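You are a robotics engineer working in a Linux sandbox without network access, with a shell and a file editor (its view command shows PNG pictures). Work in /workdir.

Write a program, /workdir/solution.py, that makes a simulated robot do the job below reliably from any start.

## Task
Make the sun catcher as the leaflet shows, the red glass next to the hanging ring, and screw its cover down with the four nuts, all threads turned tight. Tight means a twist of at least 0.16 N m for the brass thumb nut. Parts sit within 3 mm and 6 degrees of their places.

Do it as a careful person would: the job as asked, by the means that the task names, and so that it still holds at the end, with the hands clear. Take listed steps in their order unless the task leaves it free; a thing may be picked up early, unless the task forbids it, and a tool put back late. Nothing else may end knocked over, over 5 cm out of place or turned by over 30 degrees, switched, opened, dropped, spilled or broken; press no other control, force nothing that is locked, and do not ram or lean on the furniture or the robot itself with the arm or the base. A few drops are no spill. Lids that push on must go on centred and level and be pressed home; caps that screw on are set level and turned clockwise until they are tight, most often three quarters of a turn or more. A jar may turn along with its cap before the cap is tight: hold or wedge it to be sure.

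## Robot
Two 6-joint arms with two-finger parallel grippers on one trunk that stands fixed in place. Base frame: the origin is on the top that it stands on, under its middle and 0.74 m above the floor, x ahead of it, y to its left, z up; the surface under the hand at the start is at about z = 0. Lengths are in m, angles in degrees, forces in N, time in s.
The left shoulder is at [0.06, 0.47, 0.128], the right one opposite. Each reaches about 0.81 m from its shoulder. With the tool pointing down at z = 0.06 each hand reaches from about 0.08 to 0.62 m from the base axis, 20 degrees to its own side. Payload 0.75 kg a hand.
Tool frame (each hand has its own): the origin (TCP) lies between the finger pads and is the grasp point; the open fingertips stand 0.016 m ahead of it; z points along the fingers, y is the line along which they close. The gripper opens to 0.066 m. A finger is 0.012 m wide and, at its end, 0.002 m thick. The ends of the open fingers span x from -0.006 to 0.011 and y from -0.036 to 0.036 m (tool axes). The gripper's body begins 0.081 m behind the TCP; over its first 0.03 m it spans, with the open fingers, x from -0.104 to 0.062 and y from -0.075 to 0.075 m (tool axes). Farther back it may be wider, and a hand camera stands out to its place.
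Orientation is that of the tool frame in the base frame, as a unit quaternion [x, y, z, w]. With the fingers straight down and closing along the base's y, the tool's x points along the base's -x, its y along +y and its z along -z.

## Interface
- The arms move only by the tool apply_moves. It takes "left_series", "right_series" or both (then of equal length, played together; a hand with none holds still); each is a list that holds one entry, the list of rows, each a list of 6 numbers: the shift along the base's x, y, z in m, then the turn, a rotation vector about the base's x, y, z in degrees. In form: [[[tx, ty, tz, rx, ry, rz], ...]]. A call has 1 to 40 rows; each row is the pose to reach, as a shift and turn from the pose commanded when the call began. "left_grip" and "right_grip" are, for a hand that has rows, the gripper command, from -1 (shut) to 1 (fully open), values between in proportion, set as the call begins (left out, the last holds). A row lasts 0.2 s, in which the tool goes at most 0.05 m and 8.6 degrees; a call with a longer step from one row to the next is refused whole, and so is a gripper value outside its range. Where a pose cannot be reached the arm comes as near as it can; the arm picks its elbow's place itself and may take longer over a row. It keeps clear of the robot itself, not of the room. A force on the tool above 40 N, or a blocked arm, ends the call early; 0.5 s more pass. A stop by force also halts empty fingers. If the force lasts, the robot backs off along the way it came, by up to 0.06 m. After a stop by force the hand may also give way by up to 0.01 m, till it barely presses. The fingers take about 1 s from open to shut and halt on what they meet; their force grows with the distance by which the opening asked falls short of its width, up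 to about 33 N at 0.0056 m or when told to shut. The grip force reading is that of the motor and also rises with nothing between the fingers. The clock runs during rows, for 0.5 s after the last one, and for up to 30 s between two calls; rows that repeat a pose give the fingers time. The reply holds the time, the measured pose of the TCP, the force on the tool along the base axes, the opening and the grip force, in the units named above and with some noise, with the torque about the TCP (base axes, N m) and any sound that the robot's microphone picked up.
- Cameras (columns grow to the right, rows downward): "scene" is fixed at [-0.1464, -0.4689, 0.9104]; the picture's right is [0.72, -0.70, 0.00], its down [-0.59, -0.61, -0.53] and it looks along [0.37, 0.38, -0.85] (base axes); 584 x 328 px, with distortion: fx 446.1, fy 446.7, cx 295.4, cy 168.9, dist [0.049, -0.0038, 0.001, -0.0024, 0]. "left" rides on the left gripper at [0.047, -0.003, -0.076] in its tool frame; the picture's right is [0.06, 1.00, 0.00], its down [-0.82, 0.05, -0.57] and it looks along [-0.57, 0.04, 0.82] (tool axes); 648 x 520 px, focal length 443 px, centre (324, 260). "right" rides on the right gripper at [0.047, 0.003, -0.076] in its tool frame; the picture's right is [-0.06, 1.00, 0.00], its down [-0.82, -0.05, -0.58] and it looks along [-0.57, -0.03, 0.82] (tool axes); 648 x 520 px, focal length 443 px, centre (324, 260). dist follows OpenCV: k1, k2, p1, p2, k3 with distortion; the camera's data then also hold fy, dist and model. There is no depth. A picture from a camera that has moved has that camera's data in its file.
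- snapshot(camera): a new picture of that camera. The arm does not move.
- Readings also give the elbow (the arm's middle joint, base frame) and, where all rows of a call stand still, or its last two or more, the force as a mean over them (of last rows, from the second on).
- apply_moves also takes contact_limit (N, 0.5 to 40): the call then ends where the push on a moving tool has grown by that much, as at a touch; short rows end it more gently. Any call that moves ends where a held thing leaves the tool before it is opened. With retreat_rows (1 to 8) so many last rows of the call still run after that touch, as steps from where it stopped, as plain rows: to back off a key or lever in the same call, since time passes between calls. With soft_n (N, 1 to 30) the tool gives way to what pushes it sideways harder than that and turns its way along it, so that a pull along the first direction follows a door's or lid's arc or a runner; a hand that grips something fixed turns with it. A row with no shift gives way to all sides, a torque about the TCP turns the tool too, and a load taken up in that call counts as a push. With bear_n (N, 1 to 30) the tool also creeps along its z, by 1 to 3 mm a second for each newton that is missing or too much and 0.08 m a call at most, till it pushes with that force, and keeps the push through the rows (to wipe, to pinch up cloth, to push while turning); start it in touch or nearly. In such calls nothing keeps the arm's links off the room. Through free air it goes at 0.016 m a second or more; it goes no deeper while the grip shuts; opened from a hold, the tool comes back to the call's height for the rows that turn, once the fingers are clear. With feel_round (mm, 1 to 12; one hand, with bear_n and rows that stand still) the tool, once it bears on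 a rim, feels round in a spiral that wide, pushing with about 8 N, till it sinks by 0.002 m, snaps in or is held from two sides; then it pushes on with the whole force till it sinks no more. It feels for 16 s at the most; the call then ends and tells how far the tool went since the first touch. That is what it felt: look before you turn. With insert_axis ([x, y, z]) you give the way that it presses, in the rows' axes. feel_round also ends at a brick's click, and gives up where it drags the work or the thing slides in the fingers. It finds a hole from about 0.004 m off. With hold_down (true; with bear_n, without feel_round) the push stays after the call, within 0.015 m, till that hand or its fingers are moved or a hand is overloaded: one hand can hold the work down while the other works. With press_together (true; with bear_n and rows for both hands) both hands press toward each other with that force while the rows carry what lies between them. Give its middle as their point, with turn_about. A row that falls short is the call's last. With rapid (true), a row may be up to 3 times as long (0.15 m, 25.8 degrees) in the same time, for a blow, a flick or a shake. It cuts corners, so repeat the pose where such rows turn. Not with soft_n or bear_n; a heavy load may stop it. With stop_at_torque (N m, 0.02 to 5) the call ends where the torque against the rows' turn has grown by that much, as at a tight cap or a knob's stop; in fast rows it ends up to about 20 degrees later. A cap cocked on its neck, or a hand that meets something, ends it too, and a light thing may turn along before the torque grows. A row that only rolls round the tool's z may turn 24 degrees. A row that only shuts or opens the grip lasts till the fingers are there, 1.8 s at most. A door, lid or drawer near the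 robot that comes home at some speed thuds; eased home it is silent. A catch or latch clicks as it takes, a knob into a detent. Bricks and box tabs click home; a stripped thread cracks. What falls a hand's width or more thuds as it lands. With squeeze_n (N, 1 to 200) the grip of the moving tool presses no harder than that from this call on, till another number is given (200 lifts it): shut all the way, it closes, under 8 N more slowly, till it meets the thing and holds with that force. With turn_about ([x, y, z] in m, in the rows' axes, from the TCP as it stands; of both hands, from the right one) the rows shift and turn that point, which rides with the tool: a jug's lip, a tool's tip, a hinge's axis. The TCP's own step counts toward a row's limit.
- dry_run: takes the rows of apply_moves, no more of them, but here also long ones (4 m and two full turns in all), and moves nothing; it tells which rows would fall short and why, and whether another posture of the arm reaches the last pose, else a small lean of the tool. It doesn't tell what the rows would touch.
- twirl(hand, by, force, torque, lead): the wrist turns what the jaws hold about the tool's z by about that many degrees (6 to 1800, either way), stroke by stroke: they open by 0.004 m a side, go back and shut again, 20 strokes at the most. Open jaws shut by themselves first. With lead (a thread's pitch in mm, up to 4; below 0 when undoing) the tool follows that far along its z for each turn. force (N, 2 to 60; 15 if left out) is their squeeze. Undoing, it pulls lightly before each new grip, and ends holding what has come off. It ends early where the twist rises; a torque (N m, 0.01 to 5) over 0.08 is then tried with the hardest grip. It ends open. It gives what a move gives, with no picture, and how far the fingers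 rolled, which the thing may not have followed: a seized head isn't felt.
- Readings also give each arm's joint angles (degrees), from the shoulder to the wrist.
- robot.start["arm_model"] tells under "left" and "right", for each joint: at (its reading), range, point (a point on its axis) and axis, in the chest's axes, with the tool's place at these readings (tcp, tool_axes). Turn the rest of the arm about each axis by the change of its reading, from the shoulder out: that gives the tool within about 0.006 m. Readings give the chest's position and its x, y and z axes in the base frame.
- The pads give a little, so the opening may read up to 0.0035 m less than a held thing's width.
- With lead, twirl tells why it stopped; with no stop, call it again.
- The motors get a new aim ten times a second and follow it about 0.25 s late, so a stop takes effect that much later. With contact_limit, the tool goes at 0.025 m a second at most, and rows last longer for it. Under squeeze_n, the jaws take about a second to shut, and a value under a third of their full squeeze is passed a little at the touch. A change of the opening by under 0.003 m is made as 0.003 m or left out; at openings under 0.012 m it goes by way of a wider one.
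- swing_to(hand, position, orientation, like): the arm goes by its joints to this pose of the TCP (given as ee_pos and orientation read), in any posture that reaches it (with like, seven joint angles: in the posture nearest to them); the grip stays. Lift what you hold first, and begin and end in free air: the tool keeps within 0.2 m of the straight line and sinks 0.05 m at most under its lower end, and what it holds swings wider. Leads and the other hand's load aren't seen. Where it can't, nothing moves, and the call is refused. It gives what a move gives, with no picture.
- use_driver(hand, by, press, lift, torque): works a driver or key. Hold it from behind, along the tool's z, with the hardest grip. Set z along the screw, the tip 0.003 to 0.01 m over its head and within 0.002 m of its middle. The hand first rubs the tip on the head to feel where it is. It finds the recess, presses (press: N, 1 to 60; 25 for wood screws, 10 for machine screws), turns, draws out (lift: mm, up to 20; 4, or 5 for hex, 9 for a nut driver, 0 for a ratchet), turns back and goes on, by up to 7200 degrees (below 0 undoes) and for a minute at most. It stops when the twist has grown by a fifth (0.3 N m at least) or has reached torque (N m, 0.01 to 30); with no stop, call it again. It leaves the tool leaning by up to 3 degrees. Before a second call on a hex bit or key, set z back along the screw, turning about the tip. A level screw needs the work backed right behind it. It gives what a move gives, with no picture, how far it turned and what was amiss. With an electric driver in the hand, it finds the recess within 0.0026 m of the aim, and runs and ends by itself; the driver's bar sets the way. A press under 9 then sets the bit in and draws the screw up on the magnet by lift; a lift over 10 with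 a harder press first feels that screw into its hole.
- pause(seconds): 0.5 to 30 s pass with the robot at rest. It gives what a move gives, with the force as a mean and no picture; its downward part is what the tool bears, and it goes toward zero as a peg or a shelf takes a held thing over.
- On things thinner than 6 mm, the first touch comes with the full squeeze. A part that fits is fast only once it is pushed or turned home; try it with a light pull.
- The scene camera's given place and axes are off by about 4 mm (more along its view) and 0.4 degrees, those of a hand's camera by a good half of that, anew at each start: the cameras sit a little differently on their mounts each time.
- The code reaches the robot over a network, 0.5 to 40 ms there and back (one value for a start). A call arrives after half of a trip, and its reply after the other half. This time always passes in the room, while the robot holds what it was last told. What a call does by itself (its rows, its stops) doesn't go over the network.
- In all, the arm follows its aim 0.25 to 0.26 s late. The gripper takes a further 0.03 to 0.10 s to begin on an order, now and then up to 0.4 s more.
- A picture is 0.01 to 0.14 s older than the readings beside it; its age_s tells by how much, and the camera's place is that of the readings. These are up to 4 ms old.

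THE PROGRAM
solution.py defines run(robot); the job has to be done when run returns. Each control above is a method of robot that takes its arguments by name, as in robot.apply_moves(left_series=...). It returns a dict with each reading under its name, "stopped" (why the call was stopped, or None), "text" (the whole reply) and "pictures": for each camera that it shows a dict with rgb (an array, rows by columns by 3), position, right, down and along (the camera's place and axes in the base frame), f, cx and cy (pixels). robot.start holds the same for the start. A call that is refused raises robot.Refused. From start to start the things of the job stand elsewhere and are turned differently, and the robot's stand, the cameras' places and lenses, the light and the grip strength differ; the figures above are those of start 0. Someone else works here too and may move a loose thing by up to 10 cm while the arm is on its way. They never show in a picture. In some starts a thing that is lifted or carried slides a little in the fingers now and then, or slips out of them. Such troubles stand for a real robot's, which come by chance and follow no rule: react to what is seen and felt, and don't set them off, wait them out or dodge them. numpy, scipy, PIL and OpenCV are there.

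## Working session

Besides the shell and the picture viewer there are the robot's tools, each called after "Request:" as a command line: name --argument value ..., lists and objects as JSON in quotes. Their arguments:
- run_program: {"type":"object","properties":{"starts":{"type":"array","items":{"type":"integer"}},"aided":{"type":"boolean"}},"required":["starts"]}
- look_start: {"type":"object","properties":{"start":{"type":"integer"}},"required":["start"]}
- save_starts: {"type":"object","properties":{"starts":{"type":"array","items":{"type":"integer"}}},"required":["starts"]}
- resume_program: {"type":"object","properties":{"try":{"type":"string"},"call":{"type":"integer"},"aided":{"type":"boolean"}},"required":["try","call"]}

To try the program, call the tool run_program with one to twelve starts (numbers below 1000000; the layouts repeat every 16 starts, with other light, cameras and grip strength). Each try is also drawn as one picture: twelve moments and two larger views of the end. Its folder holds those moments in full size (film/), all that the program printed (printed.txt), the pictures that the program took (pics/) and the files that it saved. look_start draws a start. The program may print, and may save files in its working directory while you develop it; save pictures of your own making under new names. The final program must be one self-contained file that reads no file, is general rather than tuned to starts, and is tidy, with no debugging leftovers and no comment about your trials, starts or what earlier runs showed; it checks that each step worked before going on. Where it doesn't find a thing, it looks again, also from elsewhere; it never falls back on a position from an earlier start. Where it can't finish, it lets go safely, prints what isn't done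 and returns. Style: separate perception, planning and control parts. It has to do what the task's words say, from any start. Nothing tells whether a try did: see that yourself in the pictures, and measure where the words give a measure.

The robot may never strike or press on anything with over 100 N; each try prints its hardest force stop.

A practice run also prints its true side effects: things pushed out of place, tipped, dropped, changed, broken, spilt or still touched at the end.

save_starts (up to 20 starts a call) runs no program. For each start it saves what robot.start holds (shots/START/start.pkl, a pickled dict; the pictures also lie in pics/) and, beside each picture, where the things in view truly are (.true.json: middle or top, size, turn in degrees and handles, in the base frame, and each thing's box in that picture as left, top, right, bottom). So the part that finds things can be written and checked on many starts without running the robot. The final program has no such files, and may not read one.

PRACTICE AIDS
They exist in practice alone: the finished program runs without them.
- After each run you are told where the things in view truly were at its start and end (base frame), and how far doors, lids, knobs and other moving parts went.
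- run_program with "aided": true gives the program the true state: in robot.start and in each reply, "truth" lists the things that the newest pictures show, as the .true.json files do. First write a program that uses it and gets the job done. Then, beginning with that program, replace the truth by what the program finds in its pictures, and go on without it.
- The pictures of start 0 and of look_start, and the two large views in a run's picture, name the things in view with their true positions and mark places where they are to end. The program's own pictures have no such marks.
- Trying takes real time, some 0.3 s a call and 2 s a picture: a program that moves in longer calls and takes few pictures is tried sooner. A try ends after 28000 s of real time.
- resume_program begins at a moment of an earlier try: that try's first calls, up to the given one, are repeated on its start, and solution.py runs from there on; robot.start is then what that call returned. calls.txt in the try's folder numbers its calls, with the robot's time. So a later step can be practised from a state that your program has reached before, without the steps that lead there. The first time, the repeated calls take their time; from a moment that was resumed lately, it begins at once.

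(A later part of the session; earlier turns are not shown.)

```bash
cd /workdir && cat src/30_perception.py
```

```text
# ======================================================================
# Perception: the hand cameras and what they show
# ======================================================================


def picture_pose(picture):
    axes = np.c_[picture["right"], picture["down"], picture["along"]]
    return pose(picture["position"], Rotation.from_matrix(axes).as_matrix())


def to_hsv(rgb):
    return cv2.cvtColor(np.clip(rgb, 0, 255).astype(np.float32) / 255, cv2.COLOR_RGB2HSV)


def sample(image, pixels, interpolation=cv2.INTER_LINEAR, outside=0):
    grid = np.asarray(pixels, np.float32).reshape(-1, pixels.shape[-2], 2)
    values = cv2.remap(image, grid, None, interpolation, borderMode=cv2.BORDER_CONSTANT, borderValue=outside)
    return values.reshape(pixels.shape[:-1] + image.shape[2:])


class Calibration:
    """An arm's true tool and camera poses for its joint readings.

    The values are six joint offsets, the give of shoulder and elbow under the arm's
    weight, and the camera's shift and turn on its mount.
    """

    MOUNTS = {"left": (0.047, -0.0028, -0.0757), "right": (0.047, 0.0028, -0.0757)}
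    SPREAD = np.r_[[3 * DEG] * 6, [1 * DEG] * 2, [5 * MM] * 3, [1.5 * DEG] * 3]
    NOISE = np.r_[[0.3 * MM] * 3, [0.08 * DEG] * 3]

    def __init__(self, kin, picture, side):
        self.kin = kin
        camera = picture_pose(picture)
        self.mount = pose(self.MOUNTS[side], (inverse(kin.tool) @ camera)[:3, :3])
        self.bias = camera[:3, 3] - (kin.tool @ self.mount)[:3, 3]
        self.values = np.zeros(14)
        self.fitted = False

    def errors(self, q, values=None):
        values = self.values if values is None else values
        return values[:6] + np.r_[0, values[6:8], 0, 0, 0] * self.kin.levers(q)

    def tool(self, q, values=None):
        return self.kin.forward(q + self.errors(q, values))

    def lens(self, values=None):
        values = self.values if values is None else values
        return nudged(self.mount, values[8:14])

    def joints_of_picture(self, picture, seed):
        q = self.kin.solve(shifted(picture_pose(picture), -self.bias) @ inverse(self.mount), seed)
        return seed if q is None else q

    def posture(self, target, near):
        """The joint readings at which the tool truly is at target, or None."""
        close = np.abs(difference(target, self.kin.forward(near))) < [0.08] * 3 + [0.6] * 3
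        q = self.kin.solve(target, near if close.all() else self.kin.seed(target))
        if q is None:
            return None
        q[5] = wrap(q[5])
        q -= self.errors(q - self.errors(q))
        return q if self.kin.allowed(q) else None

    def fit(self, sightings):
        """Fit the values to (joints, the frame's pose in the camera) pairs; return the frame and the misses."""
        first = self.tool(sightings[0][0]) @ self.lens() @ sightings[0][1]

        def frame(x):
            return level_pose((x[14], x[15], FRAME_TOP), x[16])

        def misses(x):
            rows = []
            for q, seen in sightings:
                camera = frame(x) @ inverse(seen)
                step = difference(self.tool(q, x), camera @ inverse(self.lens(x)))
                rows.append(step / self.NOISE)
            return np.array(rows)

        start = np.r_[self.values, first[:2, 3], yaw_of(first)]
        scale = np.r_[self.SPREAD, 0.01, 0.01, 0.05]
        x = least_squares(lambda x: np.r_[misses(x).ravel(), x[:14] / self.SPREAD], start,
                          x_scale=scale, loss="soft_l1", f_scale=2.0).x
        self.values, self.fitted = x[:14], True
        return frame(x), np.linalg.norm(misses(x), axis=1)


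def link(models, frames):
    """Turn the arms' first joints until both put the frame in one place; return it, or None if they cannot."""

    def turned(turns):
        feet = [pose(model.kin.points[0]) for model in models]
        return [foot @ pose(turn=model.kin.axes[0] * turn) @ inverse(foot) @ frame
                for model, foot, frame, turn in zip(models, feet, frames, turns)]

    def misses(turns):
        return np.r_[difference(*turned(turns))[[0, 1, 5]] / [MM, MM, 0.3 * DEG], turns / (2 * DEG)]

    result = least_squares(misses, np.zeros(2))
    if np.linalg.norm(result.fun) > 7:
        return None
    for model, turn in zip(models, result.x):
        model.values[0] += turn
    return turned(result.x)[0]


class View:
    """One picture of a hand camera."""

    def __init__(self, picture, model, q, opening):
        self.rgb = picture["rgb"].astype(np.float32)
        self.focal, self.centre = picture["f"], np.array([picture["cx"], picture["cy"]])
        self.model, self.q, self.opening = model, q, opening
        self.update()

    def update(self):
        """Take up the arm's newest calibration."""
        self.tool = self.model.tool(self.q)
        self.camera = self.tool @ self.model.lens()
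        self.to_camera = inverse(self.camera)
        self.eye = self.camera[:3, 3]
        self.fingers = np.zeros(self.rgb.shape[:2], np.uint8)
        for side in (-1, 1):
            self.fill(self.fingers, apply(self.tool, finger_corners(self.opening, side)), 5 if self.model.fitted else 25)

    @cached_property
    def hsv(self):
        return to_hsv(cv2.GaussianBlur(self.rgb, (0, 0), 1.0))

    def project(self, points):
        seen = apply(self.to_camera, points)
        return seen[..., :2] / np.maximum(seen[..., 2:], 0.01) * self.focal + self.centre

    def rays(self, pixels):
        flat = (np.asarray(pixels, float) - self.centre) / self.focal
        return unit(np.concatenate([flat, np.ones_like(flat[..., :1])], axis=-1)) @ self.camera[:3, :3].T

    def on_level(self, pixels, z):
        rays = self.rays(pixels)
        return self.eye + rays * (z - self.eye[2]) / np.minimum(rays[..., 2:], -0.05)

    def fill(self, mask, corners, margin):
        hull = cv2.convexHull(np.clip(self.project(corners), -3000, 3000).round().astype(np.int32))
        cv2.fillConvexPoly(mask, hull, 1)
        cv2.polylines(mask, [hull], True, 1, 2 * margin)

    def hidden(self, occluders=()):
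        """The mask of what the fingers and these convex things cover."""
        mask = self.fingers.copy()
        for corners in occluders:
            self.fill(mask, corners, 3)
        return mask

    def outline(self, edges_from, place, spacing=4.0):
        """Points on a shape's edges in its own axes, their pixels and outward normals."""
        edges = edges_from(apply(inverse(place), self.eye))
        ends = self.project(apply(place, edges))
        runs = ends[:, 1] - ends[:, 0]
        lengths = np.linalg.norm(runs, axis=1) + 1e-9
        totals = np.cumsum(np.minimum(lengths, 400))
        marks = np.arange(spacing / 2, totals[-1], spacing)
        index = np.searchsorted(totals, marks)
        share = 1 - (totals[index] - marks) / np.minimum(lengths, 400)[index]
        points = edges[index, 0] + share[:, None] * (edges[index, 1] - edges[index, 0])
        normals = (runs / lengths[:, None])[index][:, ::-1] * [-1, 1]
        return points, self.project(apply(place, points)), normals

    def find_edges(self, paint, pixels, normals, reach, hidden):
        """Along each normal, where the paint ends (nan where it is not seen to)."""
        offsets = np.arange(-reach - 3, reach + 3.01, 0.5)
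        line = pixels[:, None] + normals[:, None] * offsets[:, None]
        along = normals[:, None, ::-1] * [1, -1]
        profile = sum(sample(self.rgb, line + k * along, cv2.INTER_CUBIC) for k in (-1.3, 0, 1.3)) / 3
        hsv = to_hsv(profile)
        likeness = paint.likeness(hsv)
        if paint.shaded_walls:
            likeness *= hsv[..., 2] / 0.5
        clear = sample(hidden, line, cv2.INTER_NEAREST, 1) == 0
        step = np.linalg.norm(profile[:, 8:-4] - profile[:, 4:-8], axis=2)
        fall = likeness[:, :-12] - likeness[:, 12:]
        peak = (step >= np.roll(step, 1, axis=1)) & (step >= np.roll(step, -1, axis=1))
        peak &= clear[:, :-12] & clear[:, 12:] & (step > 9) & (fall > -0.3)
        peak[:, [0, -1]] = False
        offsets = offsets[6:-6]
        evidence = np.sqrt(step) * (0.3 + np.maximum(fall, 0)) * peak / (1 + 1.5 * (offsets / reach) ** 2)
        rows, best = np.arange(len(pixels)), np.clip(evidence.argmax(axis=1), 1, len(offsets) - 2)
        before, at, after = (step[rows, best + k] for k in (-1, 0, 1))
        found = offsets[best] + 0.25 * (before - after) / np.minimum(before - 2 * at + after, -1e-3)
        return np.where(evidence[rows, best] > 0, found, np.nan)


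@dataclass
class Fit:
    """A pose, its covariance in its own axes, and how much of the outline is in sight and was found."""

    place: np.ndarray
    covariance: np.ndarray
    in_sight: float
    support: float
    count: int

    @property
    def position(self):
        return self.place[:3, 3]


def own_step(place, step):
    return place @ pose(step[:3], step[3:])


def fit_pose(shape, views, guess, spread, reaches, occluders=(), prior=None):
    """Fit a pose to the shape's edges in the views. spread is the prior's, in the shape's own axes."""
    prior = guess if prior is None else prior
    masks = [view.hidden(occluders) for view in views]
    place, slips = guess, np.zeros((len(views), 3))
    size = 6 + slips.size
    stiffness = np.r_[1 / np.asarray(spread) ** 2, np.full(slips.size, 1 / (0.4 * MM if len(views) > 1 else 1e-6) ** 2)]
    for reach in reaches:
        marks, total, visible = [], 0, 0
        for view, mask, slip in zip(views, masks, slips):
            points, pixels, normals = view.outline(shape.edges, shifted(place, slip), 4.0 if reach < 6 else 7.0)
            free = sample(mask, pixels[None], cv2.INTER_NEAREST, 1)[0] == 0
            total, visible = total + len(points), visible + free.sum()
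            points, pixels, normals = points[free], pixels[free], normals[free]
            offsets = view.find_edges(shape.paint, pixels, normals, reach, mask) if free.any() else np.empty(0)
            found = np.isfinite(offsets)
            marks.append((points[found], (pixels + normals * offsets[:, None])[found], normals[found]))
        for _ in range(3):
            away = inverse(prior) @ place
            matrix = np.diag(stiffness)
            gradient = stiffness * np.r_[away[:3, 3], rotation_vector(away), slips.ravel()]
            inliers = 0
            for i, (view, (points, targets, normals)) in enumerate(zip(views, marks)):
                to_camera = view.to_camera @ shifted(place, slips[i])
                seen = apply(to_camera, points)
                flat = seen[:, :2] / seen[:, 2:]
                misses = ((flat * view.focal + view.centre - targets) * normals).sum(axis=1)
                pull = np.c_[normals, -(normals * flat).sum(axis=1)] * view.focal / seen[:, 2:]
                own = pull @ to_camera[:3, :3]
                jacobian = np.zeros((len(points), size))
                jacobian[:, :6] = np.c_[own, np.cross(points, own)]
                jacobian[:, 6 + 3 * i:9 + 3 * i] = pull @ view.to_camera[:3, :3]
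                noise = max(0.6, reach / 4)
                weights = 1 / (noise ** 2 + misses ** 2)
                matrix += jacobian.T @ (jacobian * weights[:, None])
                gradient += jacobian.T @ (weights * misses)
                inliers += (np.abs(misses) < 1.0).sum()
            step = -np.linalg.solve(matrix, gradient)
            place, slips = own_step(place, step[:6]), slips + step[6:].reshape(-1, 3)
    return Fit(place, np.linalg.inv(matrix)[:6, :6], visible / max(total, 1), inliers / max(visible, 1), int(inliers))


def refit(shape, views, guess, spread, starts, occluders=()):
    """The best of several fits, begun at these steps away from the guess."""
    fits = [fit_pose(shape, views, guess, spread, (5, 3, 2), occluders)]
    fits += [fit_pose(shape, views, own_step(guess, step), spread, (11, 7, 4, 3, 2), occluders, guess) for step in starts]
    return max(fits, key=lambda fit: fit.count)


def around(*steps):
    """No step, and each of these (millimetres and degrees) either way."""
    steps = np.array(steps) * np.repeat([MM, DEG], 3)
    return np.concatenate([np.zeros((1, 6)), steps, -steps])


def top_view(view, image, middle, half, cell, z):
    """The image as seen from straight above, with rows along y and columns along x; 0 where hidden."""
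    steps = np.arange(-half, half + 1) * cell
    x, y = np.meshgrid(middle[0] + steps, middle[1] + steps)
    pixels = view.project(np.stack([x, y, np.full_like(x, z)], axis=-1))
    return sample(image * (1 - view.fingers), pixels)


def locate_plate(plate, view, near, z, half_range):
    """Rough poses of a plate within half_range of near, the best first. Their yaw holds to an eighth turn."""
    cell, size = 2.5 * MM, 44
    half = size + int(half_range / cell)
    wood = top_view(view, 2 * plate.paint.likeness(view.hsv).astype(np.float32) - 1, near, half, cell, z)
    found = []
    for scale, yaw in itertools.product((0.92, 1.0, 1.08), np.arange(10) * EIGHTH / 10):
        template = np.zeros((2 * size + 1,) * 2, np.float32)
        for polygon, value in [(plate.rim * 1.07, -1), (plate.rim, 1)] + [(w, -1) for w in plate.windows]:
            corners = apply(level_pose((0, 0, 0), yaw), polygon)[:, :2] * scale / cell + size
            cv2.fillPoly(template, [np.round(corners * 16).astype(np.int32)], value, shift=4)
        _, score, _, cell_at = cv2.minMaxLoc(cv2.matchTemplate(wood, template, cv2.TM_CCORR) / np.abs(template).sum())
        middle = np.r_[near[:2] + (np.array(cell_at) + size - half) * cell, z]
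        found.append((score, level_pose(view.eye + (middle - view.eye) / scale, yaw)))
    return [place for score, place in sorted(found, key=lambda f: -f[0])[:3] if score > 0.15]


FREE = np.r_[[20 * MM] * 3, [8 * DEG] * 3]
LEVEL = np.r_[20 * MM, 20 * MM, 0.5 * MM, 0.2 * DEG, 0.2 * DEG, 10 * DEG]


def find_plate(plate, view, near, z, half_range, occluders=()):
    """The plate's pose from one view, or None."""
    fits = [fit_pose(plate, [view], guess, FREE, (14, 9, 5, 3, 2), occluders)
            for guess in locate_plate(plate, view, np.asarray(near, float), z, half_range)]
    best = max(fits, key=lambda fit: fit.count, default=None)
    return best if best and best.support > 0.5 and best.count > 100 else None


@dataclass
class Blob:
    """A patch of one paint. size is its area over that of the part; doubt runs from 0 to about 1."""

    pixel: np.ndarray
    position: np.ndarray
    size: float
    doubt: float


def find_blobs(view, solid, z=0.012):
    mask = (solid.paint.likeness(view.hsv) > 0.5).astype(np.uint8) * (1 - view.fingers)
    mask = cv2.morphologyEx(cv2.morphologyEx(mask, cv2.MORPH_OPEN, np.ones((3, 3))), cv2.MORPH_CLOSE, np.ones((5, 5)))
    rim = cv2.dilate(view.fingers, np.ones((5, 5)), borderValue=1)
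    blobs = []
    for contour in cv2.findContours(mask, cv2.RETR_EXTERNAL, cv2.CHAIN_APPROX_NONE)[0]:
        hull = cv2.convexHull(contour)
        moments = cv2.moments(hull)
        if moments["m00"] < 60 or cv2.contourArea(contour) < 0.25 * moments["m00"]:
            continue
        pixel = np.array([moments["m10"], moments["m01"]]) / moments["m00"]
        position = view.on_level(pixel, z)
        seen = apply(view.to_camera, position)
        size = moments["m00"] * seen[2] ** 3 / np.linalg.norm(seen) / view.focal ** 2 / solid.area
        cut = rim[contour[:, 0, 1], contour[:, 0, 0]].mean() > 0.08
        roundness = moments["m00"] / np.pi / cv2.minEnclosingCircle(hull)[1] ** 2
        slant = np.linalg.norm(seen) / (view.eye[2] - z)
        doubt = abs(np.log(size / 1.05)) + 0.3 * cut + 2 * max(0.0, 0.65 - roundness) + 0.3 * max(0.0, slant - 1.3)
        blobs.append(Blob(pixel, position, size, doubt))
    return blobs


def nearest_blob(view, solid, near, radius):
    blobs = [b for b in find_blobs(view, solid, near[2]) if 0.3 < b.size < 3.2 and flat_distance(b.position, near) < radius]
    return min(blobs, key=lambda b: flat_distance(b.position, near), default=None)


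def crossing(views, pixels, z):
    """The point nearest to the pixels' rays, drawn a little toward the height z."""
    matrix, vector = 0.02 * np.outer(UP, UP), 0.02 * z * UP
    for view, pixel in zip(views, pixels):
        ray = view.rays(pixel)
        across = np.eye(3) - np.outer(ray, ray)
        matrix, vector = matrix + across, vector + across @ view.eye
    return np.linalg.solve(matrix, vector)


def contrast(solid, view, likeness, place):
    """How much better the paint fits just inside the outline than just outside."""
    _, pixels, normals = view.outline(solid.silhouette, place, 10.0)
    inside, outside = sample(likeness, np.stack([pixels - 3 * normals, pixels + 3 * normals]))
    return float(np.mean(inside - outside))


LYING = np.r_[[10 * MM] * 3, 15 * DEG, 15 * DEG, 30 * DEG]
TILTS = [np.zeros(3)] + [heading(k * np.pi / 3) * 22 * DEG for k in range(6)]


def find_solid(solid, views, near, radius, occluders=()):
    """The pose of a loose part that lies within radius of near, or None."""
    sightings = [(view, blob) for view in views if (blob := nearest_blob(view, solid, near, radius))]
    if not sightings:
        return None
    views = [view for view, _ in sightings]
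    middle = crossing(views, [blob.pixel for _, blob in sightings], near[2])
    maps = [cv2.GaussianBlur(solid.paint.likeness(view.hsv).astype(np.float32), (0, 0), 3) for view in views]
    guesses = [pose(middle, rotation(tilt) @ rotation(yaw * UP)) @ pose(-solid.centroid) for yaw in solid.turns for tilt in TILTS]
    guesses.sort(key=lambda g: -sum(contrast(solid, view, likeness, g) for view, likeness in zip(views, maps)))
    fits = [fit_pose(solid, views, guess, LYING, (12, 8, 5, 3, 2), occluders) for guess in guesses[:6]]
    return max(fits, key=lambda fit: fit.count)


def ring_evidence(view, frame):
    """For each of the eight spokes, how much a brass ring shows at its end."""
    likeness = PAINTS["brass"].likeness(view.hsv).astype(np.float32)
    evidence = np.zeros(8)
    for k in range(8):
        middle = heading(k * EIGHTH) * RING_CIRCLE
        band, eye = (view.project(apply(frame, middle + circle(r, 24, -3 * MM)))[None] for r in (9.3 * MM, 5 * MM))
        free = sample(view.fingers, band, cv2.INTER_NEAREST, 1) == 0
        evidence[k] = np.mean(free * (sample(likeness, band) - sample(likeness, eye)))
    return evidence


def in_eighths(place, like):
    """A plate's pose, turned by whole eighths to the yaw nearest to that of like."""
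    return place @ level_pose((0, 0, 0), np.round((yaw_of(like) - yaw_of(place)) / EIGHTH) * EIGHTH)


def hole_evidence(view, cover):
    """How much more the odd spokes of the cover look drilled than the even ones."""
    evidence = 0.0
    for k in range(8):
        middle = heading(k * EIGHTH) * STUD_CIRCLE
        pixels = np.stack([view.project(apply(cover, middle + circle(r * COVER_HOLE_RADIUS, 12))) for r in (0.5, 1.7)])
        if not sample(view.fingers, pixels, cv2.INTER_NEAREST, 1).any():
            hole, wood = sample(view.rgb, pixels)
            evidence += np.linalg.norm(hole - wood.mean(axis=0), axis=1).mean() / np.linalg.norm(wood.mean(axis=0)) * (-1) ** (k + 1)
    return evidence


def rail_evidence(view, cover):
    """How much more the rails under the cover seem to run along its x axis than along its y axis."""
    evidence = np.zeros(8)
    for k in range(8):
        spots = heading((k + 0.5) * EIGHTH) * 50 * MM + circle(4 * MM, 8, -COVER_THICKNESS)
        pixels = view.project(apply(cover, spots))[None]
        colour = sample(view.hsv, pixels)[0]
        evidence[k] = np.nan if sample(view.fingers, pixels, cv2.INTER_NEAREST, 1).any() else np.mean(colour[:, 1] * colour[:, 2])
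    across, along = evidence[[1, 2, 5, 6]], evidence[[0, 3, 4, 7]]
    return 0.0 if np.isnan(across).all() or np.isnan(along).all() else np.nanmean(across) - np.nanmean(along)


def paper_likeness(view):
    hue, saturation, value = np.moveaxis(view.hsv, -1, 0)
    greenish = ramp((60 - np.abs(hue - 140)) / 10) * ramp((saturation - 0.07) / 0.03)
    return (ramp((0.2 - saturation) / 0.06) * ramp((value - 0.42) / 0.1) * (1 - greenish)).astype(np.float32)


def locate_leaflet(views):
    """The middle of the leaflet's front foot, with x pointing into the leaflet, or None."""
    middle, cell, half, size = np.array([0.5, 0.0]), 5 * MM, 100, 54
    paper = np.clip(sum(top_view(view, 2 * paper_likeness(view) - 1, middle, half, cell, 0.0) for view in views), -1, 1)
    end, found = LEAFLET_WIDTH / 2, []
    for yaw in np.radians(np.arange(-20, 21, 2.5)):
        template = np.zeros((2 * size + 1,) * 2, np.float32)
        for near, far, side, value in ((-0.02, 0.012, end + 0.05, -1), (0.0, 0.02, end, 1)):
            corners = apply(level_pose((0, 0, 0), yaw), [[near, -side, 0], [far, -side, 0], [far, side, 0], [near, side, 0]])
            cv2.fillPoly(template, [np.round((corners[:, :2] / cell + size) * 16).astype(np.int32)], value, shift=4)
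        template[template < 0] *= (template > 0).sum() / (template < 0).sum()
        _, score, _, at = cv2.minMaxLoc(cv2.matchTemplate(paper, template, cv2.TM_CCORR) / np.abs(template).sum())
        found.append((score, level_pose(np.r_[middle + (np.array(at) + size - half) * cell, 0.0], yaw)))
    score, place = max(found, key=lambda f: f[0])
    return place if score > 0.3 else None


def shades(view, points):
    """The colour at these places without its brightness; nan where it is hidden."""
    pixels = view.project(points)[None]
    rgb = sample(cv2.GaussianBlur(view.rgb, (0, 0), 2), pixels)[0] + 1
    hidden = (sample(view.fingers, pixels, cv2.INTER_NEAREST, 1)[0] > 0) | (rgb.max(axis=1) < 45)
    return np.where(hidden[:, None], np.nan, rgb / rgb.sum(axis=1, keepdims=True))
```

```bash
cd /workdir && cat src/35_bench.py src/40_planning.py
```

```text
@dataclass
class Lead:
    """A place where a loose part of some kind was seen."""

    kind: str
    position: np.ndarray
    doubt: float


class Bench:
    """What is known about the things on the table."""

    CELL = 0.01
    GRID = np.stack(np.meshgrid(np.arange(0.0, 0.55, CELL), np.arange(-0.45, 0.451, CELL), 0.0), axis=-1)[:, :, 0]
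    TRACKING = np.r_[3 * MM, 3 * MM, 0.4 * MM, 0.12 * DEG, 0.12 * DEG, 1 * DEG]

    def __init__(self):
        self.frame = None
        self.leaflet = None
        self.done = []
        self.leads = []
        self.table_shade = {}
        self.bare = np.full(self.GRID.shape[:2], 0.45)

    # ---- the frame and what is on it

    @property
    def top(self):
        """The plate that shows on top of the work, and its pose in the frame's axes."""
        if COVER_SLOT in self.done:
            return COVER, COVER_SLOT.places[0]
        return frame_with([slot.number for slot in self.done]), np.eye(4)

    def position(self, slot):
        return (self.frame @ slot.places[0])[:3, 3]

    def hull(self, slot):
        corners = apply(self.frame @ slot.places[0], SEATED[slot.kind].corners)
        return np.r_[corners, corners + THREAD_LENGTH * UP] if slot.kind == "brass" else corners

    def track(self, view, occluders=()):
        """Follow the frame from where it was; False if it is not seen there."""
        plate, offset = self.top
        occluders = list(occluders) + [self.hull(slot) for slot in self.done if slot.kind == "brass"]
        prior = level_pose(np.r_[self.frame[:2, 3], FRAME_TOP], yaw_of(self.frame)) @ offset
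        fits = [fit_pose(plate, [view], self.frame @ offset, self.TRACKING, reaches, occluders, prior)
                for reaches in ((6, 3, 2), (22, 15, 10, 6, 3, 2))]
        fit = max(fits, key=lambda fit: fit.count)
        if fit.support < 0.55 or fit.count < 50 or abs(fit.position[2] - prior[2, 3]) > 5 * MM or tilt_of(fit.place) > 2 * DEG:
            return False
        self.frame = fit.place @ inverse(offset)
        return True

    def sits(self, view, slot):
        """Whether the view shows the slot's part in its place; None if it hardly shows that place."""
        if slot.kind == "brass":
            return self.nut_on_stud(view, slot) is not None
        if slot == COVER_SLOT:
            cover = fit_pose(COVER, [view], self.frame @ slot.places[0], FREE, (5, 3, 2))
            return cover.support > 0.7 and abs(cover.position[2] - COVER_TOP) < 2.5 * MM and tilt_of(cover.place) < 2.5 * DEG
        shape, place = SEATED[slot.kind], self.frame @ slot.places[0]
        nearer = [other for other in self.done if other != slot and other.kind != "cover"
                  and flat_distance(self.position(other), view.eye) < flat_distance(place[:3, 3], view.eye)]
        occluders = [self.hull(other) for other in nearer]
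        snug = fit_pose(shape, [view], place, np.r_[[0.5 * MM] * 3, 0.3 * DEG, 0.3 * DEG, 1 * DEG], (7, 4, 3, 2), occluders)
        if snug.in_sight < 0.5:
            return None
        pixels = view.project(apply(snug.place, circle(7.5 * MM, 12, shape.corners[:, 2].max())))[None]
        painted = np.mean(shape.paint.likeness(sample(view.hsv, pixels)) > 0.3)
        away = inverse(place) @ snug.place
        return snug.support > 0.55 and painted > 0.3 and np.linalg.norm(away[:3, 3]) < 2.5 * MM and tilt_of(away) < 5 * DEG

    def nut_on_stud(self, view, slot):
        """The middle of the nut that the view shows on the slot's stud, or None."""
        guess = shifted(self.frame @ slot.places[0], THREAD_LENGTH / 2 * UP)
        spread = np.r_[2 * MM, 2 * MM, 4 * MM, [1 * DEG] * 3]
        fit = refit(SOLIDS["brass"], [view], guess, spread, around((3, 0, 0, 0, 0, 0), (0, 3, 0, 0, 0, 0), (0, 0, 3, 0, 0, 0)))
        there = fit.support > 0.5 and fit.in_sight > 0.5 and flat_distance(fit.position, guess[:3, 3]) < 5 * MM
        return fit.position if there else None

    # ---- loose parts and bare table

    def explained(self, view):
        """The mask of the studs, the ring and the parts that are in their places."""
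        hulls = [self.hull(slot) for slot in self.done if slot.kind != "cover"]
        hulls.append(apply(self.frame, circle(RING_RADIUS, 8) + heading(0) * RING_CIRCLE))
        for stud in circle(STUD_CIRCLE, 4, phase=EIGHTH):
            hulls.append(apply(self.frame, stud + np.r_[circle(STUD_RADIUS, 4), circle(STUD_RADIUS, 4, STUD_TOP - FRAME_TOP)]))
        mask = np.zeros_like(view.fingers)
        for hull in hulls:
            view.fill(mask, hull, 2)
        return mask

    def on_leaflet(self, position):
        if self.leaflet is None:
            return False
        x, y, _ = apply(inverse(self.leaflet), position)
        return x > -5 * MM and abs(y) < LEAFLET_WIDTH / 2 + 0.5 * x

    def notice(self, view):
        """Note the loose parts and the bare table that an empty hand's view shows."""
        explained = self.explained(view)
        for kind, solid in SOLIDS.items():
            for blob in find_blobs(view, solid):
                column, row = blob.pixel.astype(int)
                if blob.doubt < 1.0 and not explained[row, column] and not self.on_leaflet(blob.position):
                    self.add_lead(Lead(kind, blob.position, blob.doubt))
        for blob in find_blobs(view, COVER, COVER_STORED_TOP):
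            if blob.doubt < 1.0 and flat_distance(blob.position, self.frame[:3, 3]) > 0.12 and not self.on_leaflet(blob.position):
                self.add_lead(Lead("cover", blob.position, blob.doubt))
        seen = shades(view, self.GRID.reshape(-1, 3)).reshape(self.GRID.shape)
        off = np.linalg.norm(seen - self.table_shade[view.model], axis=-1)
        self.bare = np.where(np.isnan(off), self.bare, 0.7 * self.bare + 0.3 * (off < 0.055))

    def add_lead(self, lead):
        same = [old for old in self.leads if old.kind == lead.kind and flat_distance(old.position, lead.position) < 0.025]
        if all(lead.doubt < old.doubt + 0.15 for old in same):
            self.forget(lead.kind, lead.position, 0.025)
            self.leads.append(lead)

    def forget(self, kind, position, radius=0.03):
        self.leads = [lead for lead in self.leads if lead.kind != kind or flat_distance(lead.position, position) >= radius]

    def learn_table(self, views):
        """Take the table's colour, as this camera sees it, from round the frame."""
        points = np.r_[self.frame[:2, 3], 0.0] + circle(PLATE_RADIUS + 0.02, 60)
        self.table_shade[views[0].model] = np.nanmedian(np.concatenate([shades(view, points) for view in views]), axis=0)

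    def bare_spots(self):
        """Places on the table, and how far round each it looks bare."""
        radii = cv2.distanceTransform((self.bare > 0.5).astype(np.uint8), cv2.DIST_L2, 5) * self.CELL
        return self.GRID.reshape(-1, 3), radii.ravel()
# ======================================================================
# Planning: where to look from, how to grip and which way to go
# ======================================================================

SAFE_HEIGHT = 50 * MM  # fingers and their load cross the table above this
EASY_REACH = 0.57  # from a shoulder to its wrist, seen from above
WANTED_ROOM, LEAST_ROOM = 25 * MM, 6 * MM

# Stances of a hand that looks at a point: how far behind it, how high, and its pitch.
WIDE = [(0.09, 0.22, 0), (0.18, 0.17, -18), (0.0, 0.21, 18)]
NEAR = [(0.03, 0.15, 0), (0.1, 0.13, -18)]
CLOSE = [(0.015, 0.09, 0), (0.05, 0.085, -22), (-0.015, 0.09, 22), (0.08, 0.075, -40)]
ASIDE = [(0.2, 0.11, -28), (0.22, 0.14, -22)]


def hand_points():
    """Points on the outside of the gripper's body and wrist, in the tool frame."""
    points = [circle(0.04, 8, z) for z in (-0.17, -0.24)]
    for (low, high), half, z in itertools.product([(-0.104, 0.075)], [0.028], (-0.081, -0.12)):
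        points += [np.linspace((low, y, z), (high, y, z), 8) for y in (-half, 0.0, half)]
    for y, z in itertools.product((-0.075, 0.075), (-0.081, -0.11)):
        points.append(np.linspace((-0.04, y, z), (0.04, y, z), 5))
    return np.concatenate(points)


HAND = hand_points()
FINGERS = np.concatenate([finger_corners(0.045, side) for side in (-1, 1)])


@dataclass(frozen=True)
class Part:
    """A kind of part as the hands see it.

    width lies between the faces that are gripped, and the fingers open by spare more.
    Each grip is a pose of the tool in the part's axes, with what speaks against it.
    """

    kind: str
    shape: object
    width: float
    spare: float
    grips: list


@dataclass
class Load:
    """A part in the fingers, its pose in the tool frame, and where it lay."""

    part: Part
    held: np.ndarray
    origin: np.ndarray = None

    def corners(self, tool):
        return apply(tool @ self.held, self.part.shape.corners)


def grips_at(tips, turns, pad, pitches=(0, 10, -10, 20, -20, 30, -30), rolls=(0, 9, -9, 18, -18)):
    """Grips with the fingertips' middle at tips, the place pad along the tool's x on it."""
    return [(abs(pitch) / 10 + abs(roll) / 3, hand_pose(tips, turn, pitch * DEG) @ pose(turn=(roll * DEG, 0, 0))
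             @ pose((-pad, 0, -FINGER_TIP))) for turn, pitch, roll in itertools.product(turns, pitches, rolls)]


def make_parts():
    square, eighths, depth = (np.pi / 2, -np.pi / 2), np.arange(8) * EIGHTH, 8 * MM
    tips = (GLASS_HEIGHT / 2 - depth) * UP
    parts = [Part(colour, SOLIDS[colour], WEDGE_OUTER - WEDGE_INNER, 11 * MM, grips_at(tips, square, PAD_MIDDLE))
             for colour in COLOURS if colour != "amber"]
    parts.append(Part("amber", SOLIDS["amber"], 2 * SUN_APOTHEM, 11 * MM, grips_at(tips, eighths, PAD_MIDDLE, rolls=[0])))
    parts.append(Part("brass", SOLIDS["brass"], 2 * NUT_RADIUS, 11 * MM,
                      grips_at((NUT_HEIGHT / 2 - 9 * MM) * UP, np.arange(12) * 30 * DEG, 0.0, rolls=[0])))
    hub = [grips_at(heading(angle) * 27.5 * MM - 9 * MM * UP, np.add(square, angle), PAD_MIDDLE, [0], [0])
           for angle in eighths[[0, 3, 4, 7]] + EIGHTH / 2]
    parts.append(Part("cover", COVER, 18 * MM, 16 * MM, sum(hub, [])))
    return {part.kind: part for part in parts}


PARTS = make_parts()


def crowding(room):
    return max(0.0, 1 - room / WANTED_ROOM) * 6


class Planner:
    """Chooses poses and routes that the arms reach and that keep the hands off everything."""

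    def __init__(self, arms, bench):
        self.arms, self.bench = arms, bench
        self.posts = [((0.0, 0.0), 0.05, 0.08), ((0.0, 0.0), 0.035, 2.0)]
        for arm in arms:
            self.posts += [(arm.kin.shoulder[:2], 0.09, 0.08), (arm.kin.shoulder[:2], 0.06, 0.19)]

    # ---- room and reach

    def distance(self, points):
        """How near the points come to the mast, the arms' bases and the leaflet."""
        gaps = [np.maximum(np.linalg.norm(points[:, :2] - middle, axis=1) - radius, points[:, 2] - top)
                for middle, radius, top in self.posts]
        if self.bench.leaflet is not None:
            x, y, z = apply(inverse(self.bench.leaflet), points).T
            lean = np.arctan2(LEAFLET_DEPTH / 2, LEAFLET_HEIGHT)
            face = (np.abs(x - LEAFLET_DEPTH / 2) - LEAFLET_DEPTH / 2) * np.cos(lean) + z * np.sin(lean)
            gaps.append(np.maximum(face, np.abs(y) - LEAFLET_WIDTH / 2 - 0.01))
        return np.min(gaps, axis=0)

    def room(self, tool, load=None):
        body, rest = apply(tool, HAND), [apply(tool, FINGERS)] + ([load.corners(tool)] if load else [])
        return min(self.distance(np.concatenate([body] + rest)).min(), body[:, 2].min() - 0.03)

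    @staticmethod
    def stretch(arm, point):
        return flat_distance(arm.kin.shoulder, point)

    def arm_for(self, position, goal=None, empty=False):
        """The arm that gets at position; of two that do, the one nearer to goal."""
        goal = position if goal is None else goal
        arms = [arm for arm in self.arms if not (empty and arm.load)]
        return min(arms, key=lambda arm: (max(self.stretch(arm, position), EASY_REACH), self.stretch(arm, goal)))

    @staticmethod
    def raised(tool, load=None):
        lowest = min(apply(tool, FINGERS)[:, 2].min(), load.corners(tool)[:, 2].min() if load else np.inf)
        return shifted(tool, max(0.0, SAFE_HEIGHT - lowest) * UP)

    @staticmethod
    def parking(arm):
        side = np.sign(arm.kin.shoulder[1])
        return hand_pose(arm.kin.shoulder * [1, 1, 0] + [0.24, -0.13 * side, 0.08 if arm.load else 0.17], -side * 35 * DEG)

    # ---- routes

    @staticmethod
    def postures(arm, tools):
        result, q = [], arm.q
        for tool in tools:
            q = arm.model.posture(tool, q)
            if q is None:
                return None
            result.append(q)
        return result

    def route(self, arm, target):
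        """Postures that lead up, across and down to target, or None."""
        start, load = arm.tool, arm.load
        first, last = self.raised(start, load), self.raised(target, load)
        ends = self.postures(arm, [first, last, target])
        if ends is None:
            ends = self.postures(arm, [start, last, target])
        if ends is None:
            return None
        side, height = np.sign(arm.kin.shoulder[1]), max(first[2, 3], last[2, 3], 0.09)
        ways = [[]]
        for x, y in ((0.27, 0.2), (0.27, 0.1), (0.3, 0.3)):
            hub = arm.model.posture(hand_pose((x, y * side, height), -side * 50 * DEG), arm.q)
            if hub is not None:
                arrive, leave = (np.r_[hub[:5], end[5]] for end in ends[:2])
                ways += [[(arrive + leave) / 2], [arrive, leave]]
        wanted = min(WANTED_ROOM, self.room(first, load), self.room(last, load)) - 4 * MM
        best, most = None, -np.inf
        for way in ways:
            stops = [ends[0], *way, ends[1]]
            room = min(self.room(arm.model.tool(arm.kin.between(a, b, share)), load)
                       for a, b in itertools.pairwise(stops) for share in np.linspace(0, 1, 14))
            if room > most:
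                best, most = stops, room
            if room >= wanted:
                break
        if most < min(wanted, LEAST_ROOM):
            return None
        stops = [arm.q] + best + [ends[2]]
        return [b for a, b in itertools.pairwise(stops) if np.abs(b - a).max() > 0.2 * DEG] or [ends[2]]

    def first_feasible(self, arm, options):
        """Of (choice, tool poses) options, the first choice that the arm can carry out, and the route to it."""
        trials = 0
        for choice, tools in options:
            onward = self.postures(arm, tools)
            route = self.route(arm, tools[0]) if onward else None
            if route:
                if arm.can_follow(route + onward[1:]):
                    return choice, route
                trials += 1
                if trials > 40:
                    break
        raise Trouble(f"the {arm.side} hand finds no way there")

    # ---- looking

    def viewpoint(self, arm, point, stances, unlike=(), facing=None):
        """The route to a pose that shows point, from another side than the views in unlike."""
        out = np.arctan2(*(point - arm.kin.shoulder)[1::-1])
        facing = out if facing is None else facing
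        options = []
        for (rank, (back, height, pitch)), yaw in itertools.product(enumerate(stances), facing + np.arange(18) * 20 * DEG):
            tool = hand_pose(np.r_[point[:2], height] - back * heading(yaw), yaw, pitch * DEG)
            room = self.room(tool, arm.load)
            alike = sum(max(0.0, 1 - abs(wrap(yaw - np.arctan2(*-view.tool[1::-1, 0]))) / (60 * DEG)) for view in unlike)
            if room > LEAST_ROOM + 5 * MM and self.stretch(arm, apply(tool, -0.2 * UP)) > 0.13:
                options.append((abs(wrap(yaw - facing)) + 1.5 * rank + 5 * alike + crowding(room - 0.01), tool))
        options.sort(key=lambda option: option[0])
        return self.first_feasible(arm, ((None, [tool]) for _, tool in options))[1]

    def search_spots(self, near):
        """Points that between them show all of the table within reach, the nearest first."""
        spots = [np.array([x, y, 0.0]) for x in (0.03, 0.22, 0.41) for y in np.arange(-3, 4) * 0.17]
        spots = [spot for spot in spots if self.distance(spot[None])[0] > 0.02]
        return sorted(spots, key=lambda spot: flat_distance(spot, near))

    # ---- gripping and placing

    def placings(self, arm, load, places, reach=EASY_REACH):
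        """(cost, place) for the places to which the arm can easily bring its load, the best first."""
        result = []
        for place in places:
            tool = place @ inverse(load.held)
            wrist = apply(tool, -0.2 * UP)
            room, stretch = self.room(tool, load), self.stretch(arm, wrist)
            on_stud = load.part.kind == "brass" and flat_distance(place[:3, 3], self.bench.frame[:3, 3]) < PLATE_RADIUS
            askew = np.arccos(np.clip(-tool[2, 2], -1, 1)) > (6 if on_stud else 38) * DEG
            if room > LEAST_ROOM and stretch < reach and not askew:
                twist = abs(wrap(np.arctan2(*-tool[1::-1, 0]) - np.arctan2(*(wrist - arm.kin.shoulder)[1::-1])))
                if twist < 160 * DEG:
                    result.append((crowding(room) + twist / 3 + 10 * max(0.0, stretch - 0.5), place))
        return sorted(result, key=lambda placing: placing[0])

    def grasp(self, arm, part, lying, places):
        """A grip on the part where it lies, if possible one that also serves to place it, and the route."""
        options = []
        for cost, grip in part.grips:
            tool = lying @ grip
            before = tool @ pose((0, 0, -16 * MM))
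            room = min(self.room(tool), self.room(before))
            if room > LEAST_ROOM:
                placings = self.placings(arm, Load(part, inverse(grip)), places)
                twist = abs(difference(tool, arm.tool)[5])
                options.append((cost + crowding(room) + twist / 5 + (placings[0][0] if placings else 8), grip, [before, tool]))
        options.sort(key=lambda option: option[0])
        return self.first_feasible(arm, (option[1:] for option in options))

    def placing(self, arm, places):
        """The best of the places for the arm's load and the route to above it."""
        options = []
        for _, place in self.placings(arm, arm.load, places, EASY_REACH + 0.012):
            tool = place @ inverse(arm.load.held)
            options.append((place, [self.raised(tool, arm.load), tool]))
        return self.first_feasible(arm, options)

    def resting_places(self, arm, goal):
        """Poses on bare table for the arm's load, from which the arm that suits goal can take it."""
        corners, taker = arm.load.part.shape.corners, self.arm_for(goal)
        radius = np.linalg.norm(corners[:, :2], axis=1).max() + 12 * MM
        spots, bare = self.bench.bare_spots()
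        others = [(self.bench.frame[:3, 3], PLATE_RADIUS)] + [(lead.position, 0.025) for lead in self.bench.leads]
        for middle, size in others:
            bare = np.minimum(bare, np.linalg.norm(spots[:, :2] - middle[:2], axis=1) - size)
        room = self.distance(spots + 0.1 * UP)
        own, taken = (np.linalg.norm(spots[:, :2] - each.kin.shoulder[:2], axis=1) for each in (arm, taker))
        cost = (40 * np.maximum(0, radius + 0.015 - bare) + 30 * np.maximum(0, 0.12 - room) + 10 * (taken > EASY_REACH - 0.005)
                + 20 * np.maximum(0, np.maximum(own, taken) - 0.53) + np.linalg.norm(spots - goal, axis=1))
        fit = np.flatnonzero((bare > radius) & (room > 0.07) & (own < EASY_REACH - 0.005) & (own > 0.2))
        for i in fit[np.argsort(cost[fit])][:12]:
            yield [level_pose(spots[i] - corners[:, 2].min() * UP, k * 30 * DEG) for k in range(12)]
        yield [arm.load.origin]

    # ---- turning a nut

    @staticmethod
    def astride(middle, tool):
        """The upright pose, facing as tool does, with the fingertips beside a nut whose middle is there."""
        return hand_pose(middle + (FINGER_TIP - 2 * MM) * UP, np.arctan2(*-tool[1::-1, 0]))

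    def sweep(self, arm, middle, span):
        """Two wrist angles, up to span apart, between which the hand can turn above a nut, and the route to there."""
        tool = self.astride(middle, arm.tool)
        angles = np.radians(np.arange(-165, 166, 15))
        postures = (arm.model.posture(tool @ pose(turn=turn * UP), arm.q) for turn in (0.0, np.pi))
        q = next((q for q in postures if q is not None), None)
        if q is None:
            raise Trouble(f"the {arm.side} hand does not reach the stud")
        tools = [arm.model.tool(arm.kin.rolled(q, angle)) for angle in angles]
        rooms = np.array([self.room(tool) for tool in tools])
        ends = [(first, last) for first, last in itertools.combinations(range(len(angles)), 2)
                if last - first >= 7 and (last - first) % 3 == 1 and angles[last] - angles[first] < span + DEG
                and rooms[first:last + 1].min() > 2 * LEAST_ROOM]
        ends.sort(key=lambda pair: (pair[0] - pair[1], abs(angles[pair[0]] - arm.wrist)))
        return self.first_feasible(arm, ((angles[[first, last]], [self.raised(tools[first])] + tools[first:last:3] + [tools[last]])
                                         for first, last in ends))

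    def spare_roll(self, arm):
        """How far the wrist can turn clockwise from where it is, half a turn at most."""
        for turn in np.radians(np.arange(10, 181, 10)):
            q = arm.kin.rolled(arm.q, arm.wrist + turn)
            if not arm.kin.allowed(q) or self.room(arm.model.tool(q)) < WANTED_ROOM:
                break
        return turn - 10 * DEG
```

```bash
cd /workdir && cat src/50_control.py
```

```text
# ======================================================================
# Control: moving one arm
# ======================================================================


def in_rows(steps):
    return np.c_[steps[:, :3], np.degrees(steps[:, 3:])]


class Slack:
    """Where the soft joints come to rest against their command, learnt while moving.

    A joint rests at command + bias + sag * lever, less a friction against its last
    direction that grows with the lever.
    """

    SAG = np.array([0.0, 2.3, 1.7, 0.0, 0.0, 0.0]) * DEG
    FRICTION = np.array([0.3, 0.05, 0.1, 0.08, 0.08, 0.2]) * DEG
    LOADED_FRICTION = np.array([0.0, 1.2, 1.1, 0.0, 0.0, 0.0]) * DEG
    JITTER = np.array([0.14, 0.25, 0.28, 0.13, 0.23, 0.23]) * DEG

    def __init__(self):
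        self.state = np.c_[np.zeros(6), self.SAG, self.FRICTION, self.LOADED_FRICTION]
        self.covariance = np.array([np.diag([0.2, 1.5, 0.1, 0.5]) ** 2 * DEG ** 2] * 6)

    @staticmethod
    def terms(levers, directions):
        return np.c_[np.ones(6), levers, -directions, -directions * np.abs(levers)]

    def expected(self, levers, directions):
        return (self.state * self.terms(levers, directions)).sum(axis=1)

    def learn(self, levers, directions, rest):
        terms = self.terms(levers, directions)
        surprise = rest - self.expected(levers, directions)
        for j in np.flatnonzero(np.abs(directions) > 0.9):
            self.covariance[j, 0, 0] += (0.2 * self.JITTER[j]) ** 2
            spread = self.covariance[j] @ terms[j]
            gain = spread / (terms[j] @ spread + self.JITTER[j] ** 2)
            self.state[j] += gain * np.clip(surprise[j], -1.5 * DEG, 1.5 * DEG)
            self.covariance[j] -= np.outer(gain, spread)


class Arm:
    """One arm, addressed by the true pose of its tool."""

    MAX_ROWS = 40

    def __init__(self, robot, side):
        self.robot, self.side = robot, side
        self.kin = Kinematics(robot.start, side)
        self.model = Calibration(self.kin, robot.start["pictures"][side], side)
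        self.slack = Slack()
        self.q = self.kin.home.copy()
        self.load = None
        self.read(robot.start)
        self.lose_track()

    # ---- readings

    def read(self, reply):
        self.reply = reply
        self.opening = reply[self.side + "_grip_width"]
        self.squeeze = reply[self.side + "_grip_force"]
        self.force = np.array(reply.get(self.side + "_mean force", reply[self.side + "_wrist_force"]))
        self.torque = np.array(reply[self.side + "_ft_torque"])
        q = np.radians(reply[self.side + "_joint angles"])[self.kin.JOINTS]
        tool = pose(reply[self.side + "_ee_pos"], Rotation.from_quat(reply[self.side + "_orientation"]).as_matrix())
        rough, jacobian = self.kin.jacobian(q)
        weights = 1 / np.array([0.1 * MM] * 3 + [0.06 * DEG] * 3)
        rows = np.vstack([jacobian * weights[:, None], np.eye(6) / (0.06 * DEG)])
        wanted = np.r_[difference(tool, rough) * weights, np.zeros(6)]
        self.q = q + np.linalg.lstsq(rows, wanted, rcond=None)[0]
        return reply

    @property
    def tool(self):
        return self.model.tool(self.q)

    @property
    def wrist(self):
        return self.kin.clockwise * self.q[5]

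    @property
    def twist(self):
        """The torque against a clockwise roll, with the wrist's own friction in it."""
        return -self.torque @ self.tool[:3, 2]

    def order(self, control, **arguments):
        try:
            return self.read(control(**arguments))
        except self.robot.Refused as refusal:
            raise Trouble(f"the {self.side} arm refused: {refusal}") from None

    def look(self):
        picture = self.robot.snapshot(camera=self.side)["pictures"][self.side]
        self.q = self.model.joints_of_picture(picture, self.q)
        return View(picture, self.model, self.q.copy(), self.opening)

    def hulls(self, view):
        """What this hand hides in a view of the other hand's camera."""
        if view.model is self.model:
            return []
        fingers = [finger_corners(self.opening + grow, side) for side in (-1, 1) for grow in (-4 * MM, 4 * MM)]
        return [apply(self.tool, corners) for corners in fingers + [HAND]]

    # ---- free motion

    def lose_track(self):
        """The robot has changed the commanded pose by itself: go on from a guess at it."""
        self.command = self.kin.forward(self.q - self.slack.expected(self.kin.levers(self.q), np.zeros(6)))
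        self.synced = False

    def sync(self):
        """Make the commanded pose known again. Only in free air."""
        aim = self.q - self.slack.expected(self.kin.levers(self.q), np.zeros(6))
        tool = self.kin.forward(aim)
        like = np.zeros(7)
        like[self.kin.JOINTS] = np.degrees(aim)
        self.order(self.robot.swing_to, hand=self.side, position=tool[:3, 3].tolist(), like=like.tolist(),
                   orientation=Rotation.from_matrix(tool[:3, :3]).as_quat().tolist())
        self.command, self.synced = tool, True

    def trace(self, postures, step):
        """Joint rows through the postures, at most step apart and easing out at the end."""
        rows, first = [], self.q
        for last in postures:
            probe = [self.kin.forward(self.kin.between(first, last, s)) for s in np.linspace(0, 1, 5)]
            steps = np.array([difference(b, a) for a, b in itertools.pairwise(probe)])
            length = 4 * max(np.linalg.norm(steps[:, :3], axis=1).max(),
                             np.linalg.norm(steps[:, 3:], axis=1).max() * step / (6.5 * DEG), 1e-6)
            count = int(np.ceil(length / step))
            shares = list(np.arange(1, count + 1) / count)
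            if last is postures[-1]:
                shares[-1:-1] = [1 - rest / length for rest in (12 * MM, 5 * MM, 1.5 * MM) if rest < 0.7 * length / count]
            rows += [self.kin.between(first, last, s) for s in shares]
            first = last
        return rows

    def aims(self, rows):
        """Commands that bring the joints to these rows, and the joints' last directions."""
        commands, directions, reached = [], np.zeros(6), self.q.copy()
        for q in rows:
            travel = q - reached
            moving = np.abs(travel) > 0.06 * DEG
            directions = np.where(moving, np.sign(travel), directions)
            reached = np.where(moving, q, reached)
            commands.append(self.kin.forward(q - self.slack.expected(self.kin.levers(q), directions)))
        return commands, directions

    def send(self, commands, **options):
        """Play commanded poses; the command is unknown afterward if the call ended early."""
        spaced, last = [], self.command
        for command in commands:
            step = difference(command, last)
            count = int(max(np.linalg.norm(step[:3]) / 0.048, np.linalg.norm(step[3:]) / (8.4 * DEG))) + 1
            spaced += [nudged(last, step * (i + 1) / count) for i in range(count)]
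            last = command
        while spaced:
            count = min(len(spaced), self.MAX_ROWS)
            while np.abs(np.diff([difference(c, self.command)[3:] for c in spaced[:count]], axis=0)).max(initial=0) > 1:
                count -= 1
            steps = np.array([difference(c, self.command) for c in spaced[:count]])
            if not self.call(in_rows(steps), **options):
                return False
            self.command, spaced = spaced[count - 1], spaced[count:]
        return True

    def can_follow(self, postures):
        """Ask the robot whether it would get through these postures."""
        rows = self.trace(postures, 0.05)
        steps = np.array([difference(c, self.command) for c in self.aims(rows[::-1][::len(rows) // 30 + 1][::-1])[0]])
        for last, step in itertools.pairwise(steps[:, 3:]):
            if np.linalg.norm(step - last) > np.pi:
                step -= 2 * np.pi * unit(step)
        try:
            reply = self.robot.dry_run(**{self.side + "_series": [in_rows(steps).tolist()]})
        except self.robot.Refused:
            return False
        return "fall short" not in reply["text"]

    def call(self, rows, opening=None, **options):
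        """Play rows; False if the call ended early."""
        options[self.side + "_series"] = [np.asarray(rows, float).tolist()]
        if opening is not None:
            options[self.side + "_grip"] = float(np.clip(2 * opening / FULL_OPENING - 1, -1, 1))
        self.order(self.robot.apply_moves, **options)
        if self.reply["stopped"] or "out of reach" in self.reply["text"]:
            self.lose_track()
            return False
        return True

    def follow(self, postures, step=0.03, free=True, **options):
        """Move through joint postures. free says that nothing is touched on the way."""
        if free and not self.synced:
            self.sync()
        rows = self.trace(postures, step)
        commands, directions = self.aims(rows)
        if not self.send(commands, **options):
            raise Trouble(f"the {self.side} arm was stopped: {self.reply['stopped'] or 'out of reach'}")
        if free:
            commanded = self.kin.solve(self.command, self.q)
            self.slack.learn(self.kin.levers(self.q), directions, self.q - commanded)

    def move(self, *targets, **options):
        """Move the tool through true poses."""
        postures, q = [], self.q
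        for target in targets:
            q = self.model.posture(target, q)
            if q is None:
                raise Trouble(f"the {self.side} arm cannot reach {np.round(target[:3, 3], 3)}")
            postures.append(q)
        self.follow(postures, **options)

    def settle(self, target, tolerance, tries=4, **options):
        """Move to target until each tool axis is within its tolerance."""
        for _ in range(tries):
            self.move(target, **options)
            if np.all(np.abs(apply(inverse(target), self.tool[:3, 3])) < tolerance):
                return True
        return False

    # ---- in touch with things

    def grip(self, opening, **options):
        self.call(np.zeros((2, 6)), opening=opening, **options)

    @property
    def holds(self):
        return self.load is not None and abs(self.opening - self.load.part.width) < 6 * MM

    def press(self, rows=3, **options):
        """Bear down where the tool is."""
        self.call(np.zeros((rows, 6)), **options)
        self.lose_track()

    def sink(self, depth):
        """Straight down from where the tool is, slowly."""
        if depth > 1 * MM:
            self.move(shifted(self.tool, -depth * UP), step=0.004, free=False)

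    def roll(self, by, pace, sink=0.0, **options):
        """Turn the wrist alone, clockwise from above if by is above 0; True if a torque ends that early."""
        whole = np.r_[-sink * UP, self.command[:3, 2] * by]
        if self.call(in_rows(np.linspace(0, 1, int(abs(by) / pace) + 2)[1:, None] * whole), **options):
            self.command = nudged(self.command, whole)
        return "torque" in (self.reply["stopped"] or "")

    def wind(self, wrist):
        """Bring the wrist to this angle. Only in free air."""
        if not self.synced:
            self.sync()
        if abs(wrist - self.wrist) > 5 * DEG:
            self.roll(wrist - self.wrist, 20 * DEG)

    def twists(self, count, step=12 * DEG):
        """Roll on in short steps and read the twist after each."""
        for _ in range(count):
            self.roll(step, 4.1 * DEG)
            yield self.twist

    def rise(self, height):
        """Straight up, slowly at first."""
        marks = [mark for mark in (4 * MM, 12 * MM, 24 * MM, 40 * MM) if mark < height - 2 * MM]
        self.call([[0, 0, z, 0, 0, 0] for z in marks + [height]])
        self.lose_track()

    def let_go(self, spare=8 * MM, height=55 * MM):
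        self.load = None
        self.grip(self.opening + spare)
        self.rise(height)
```

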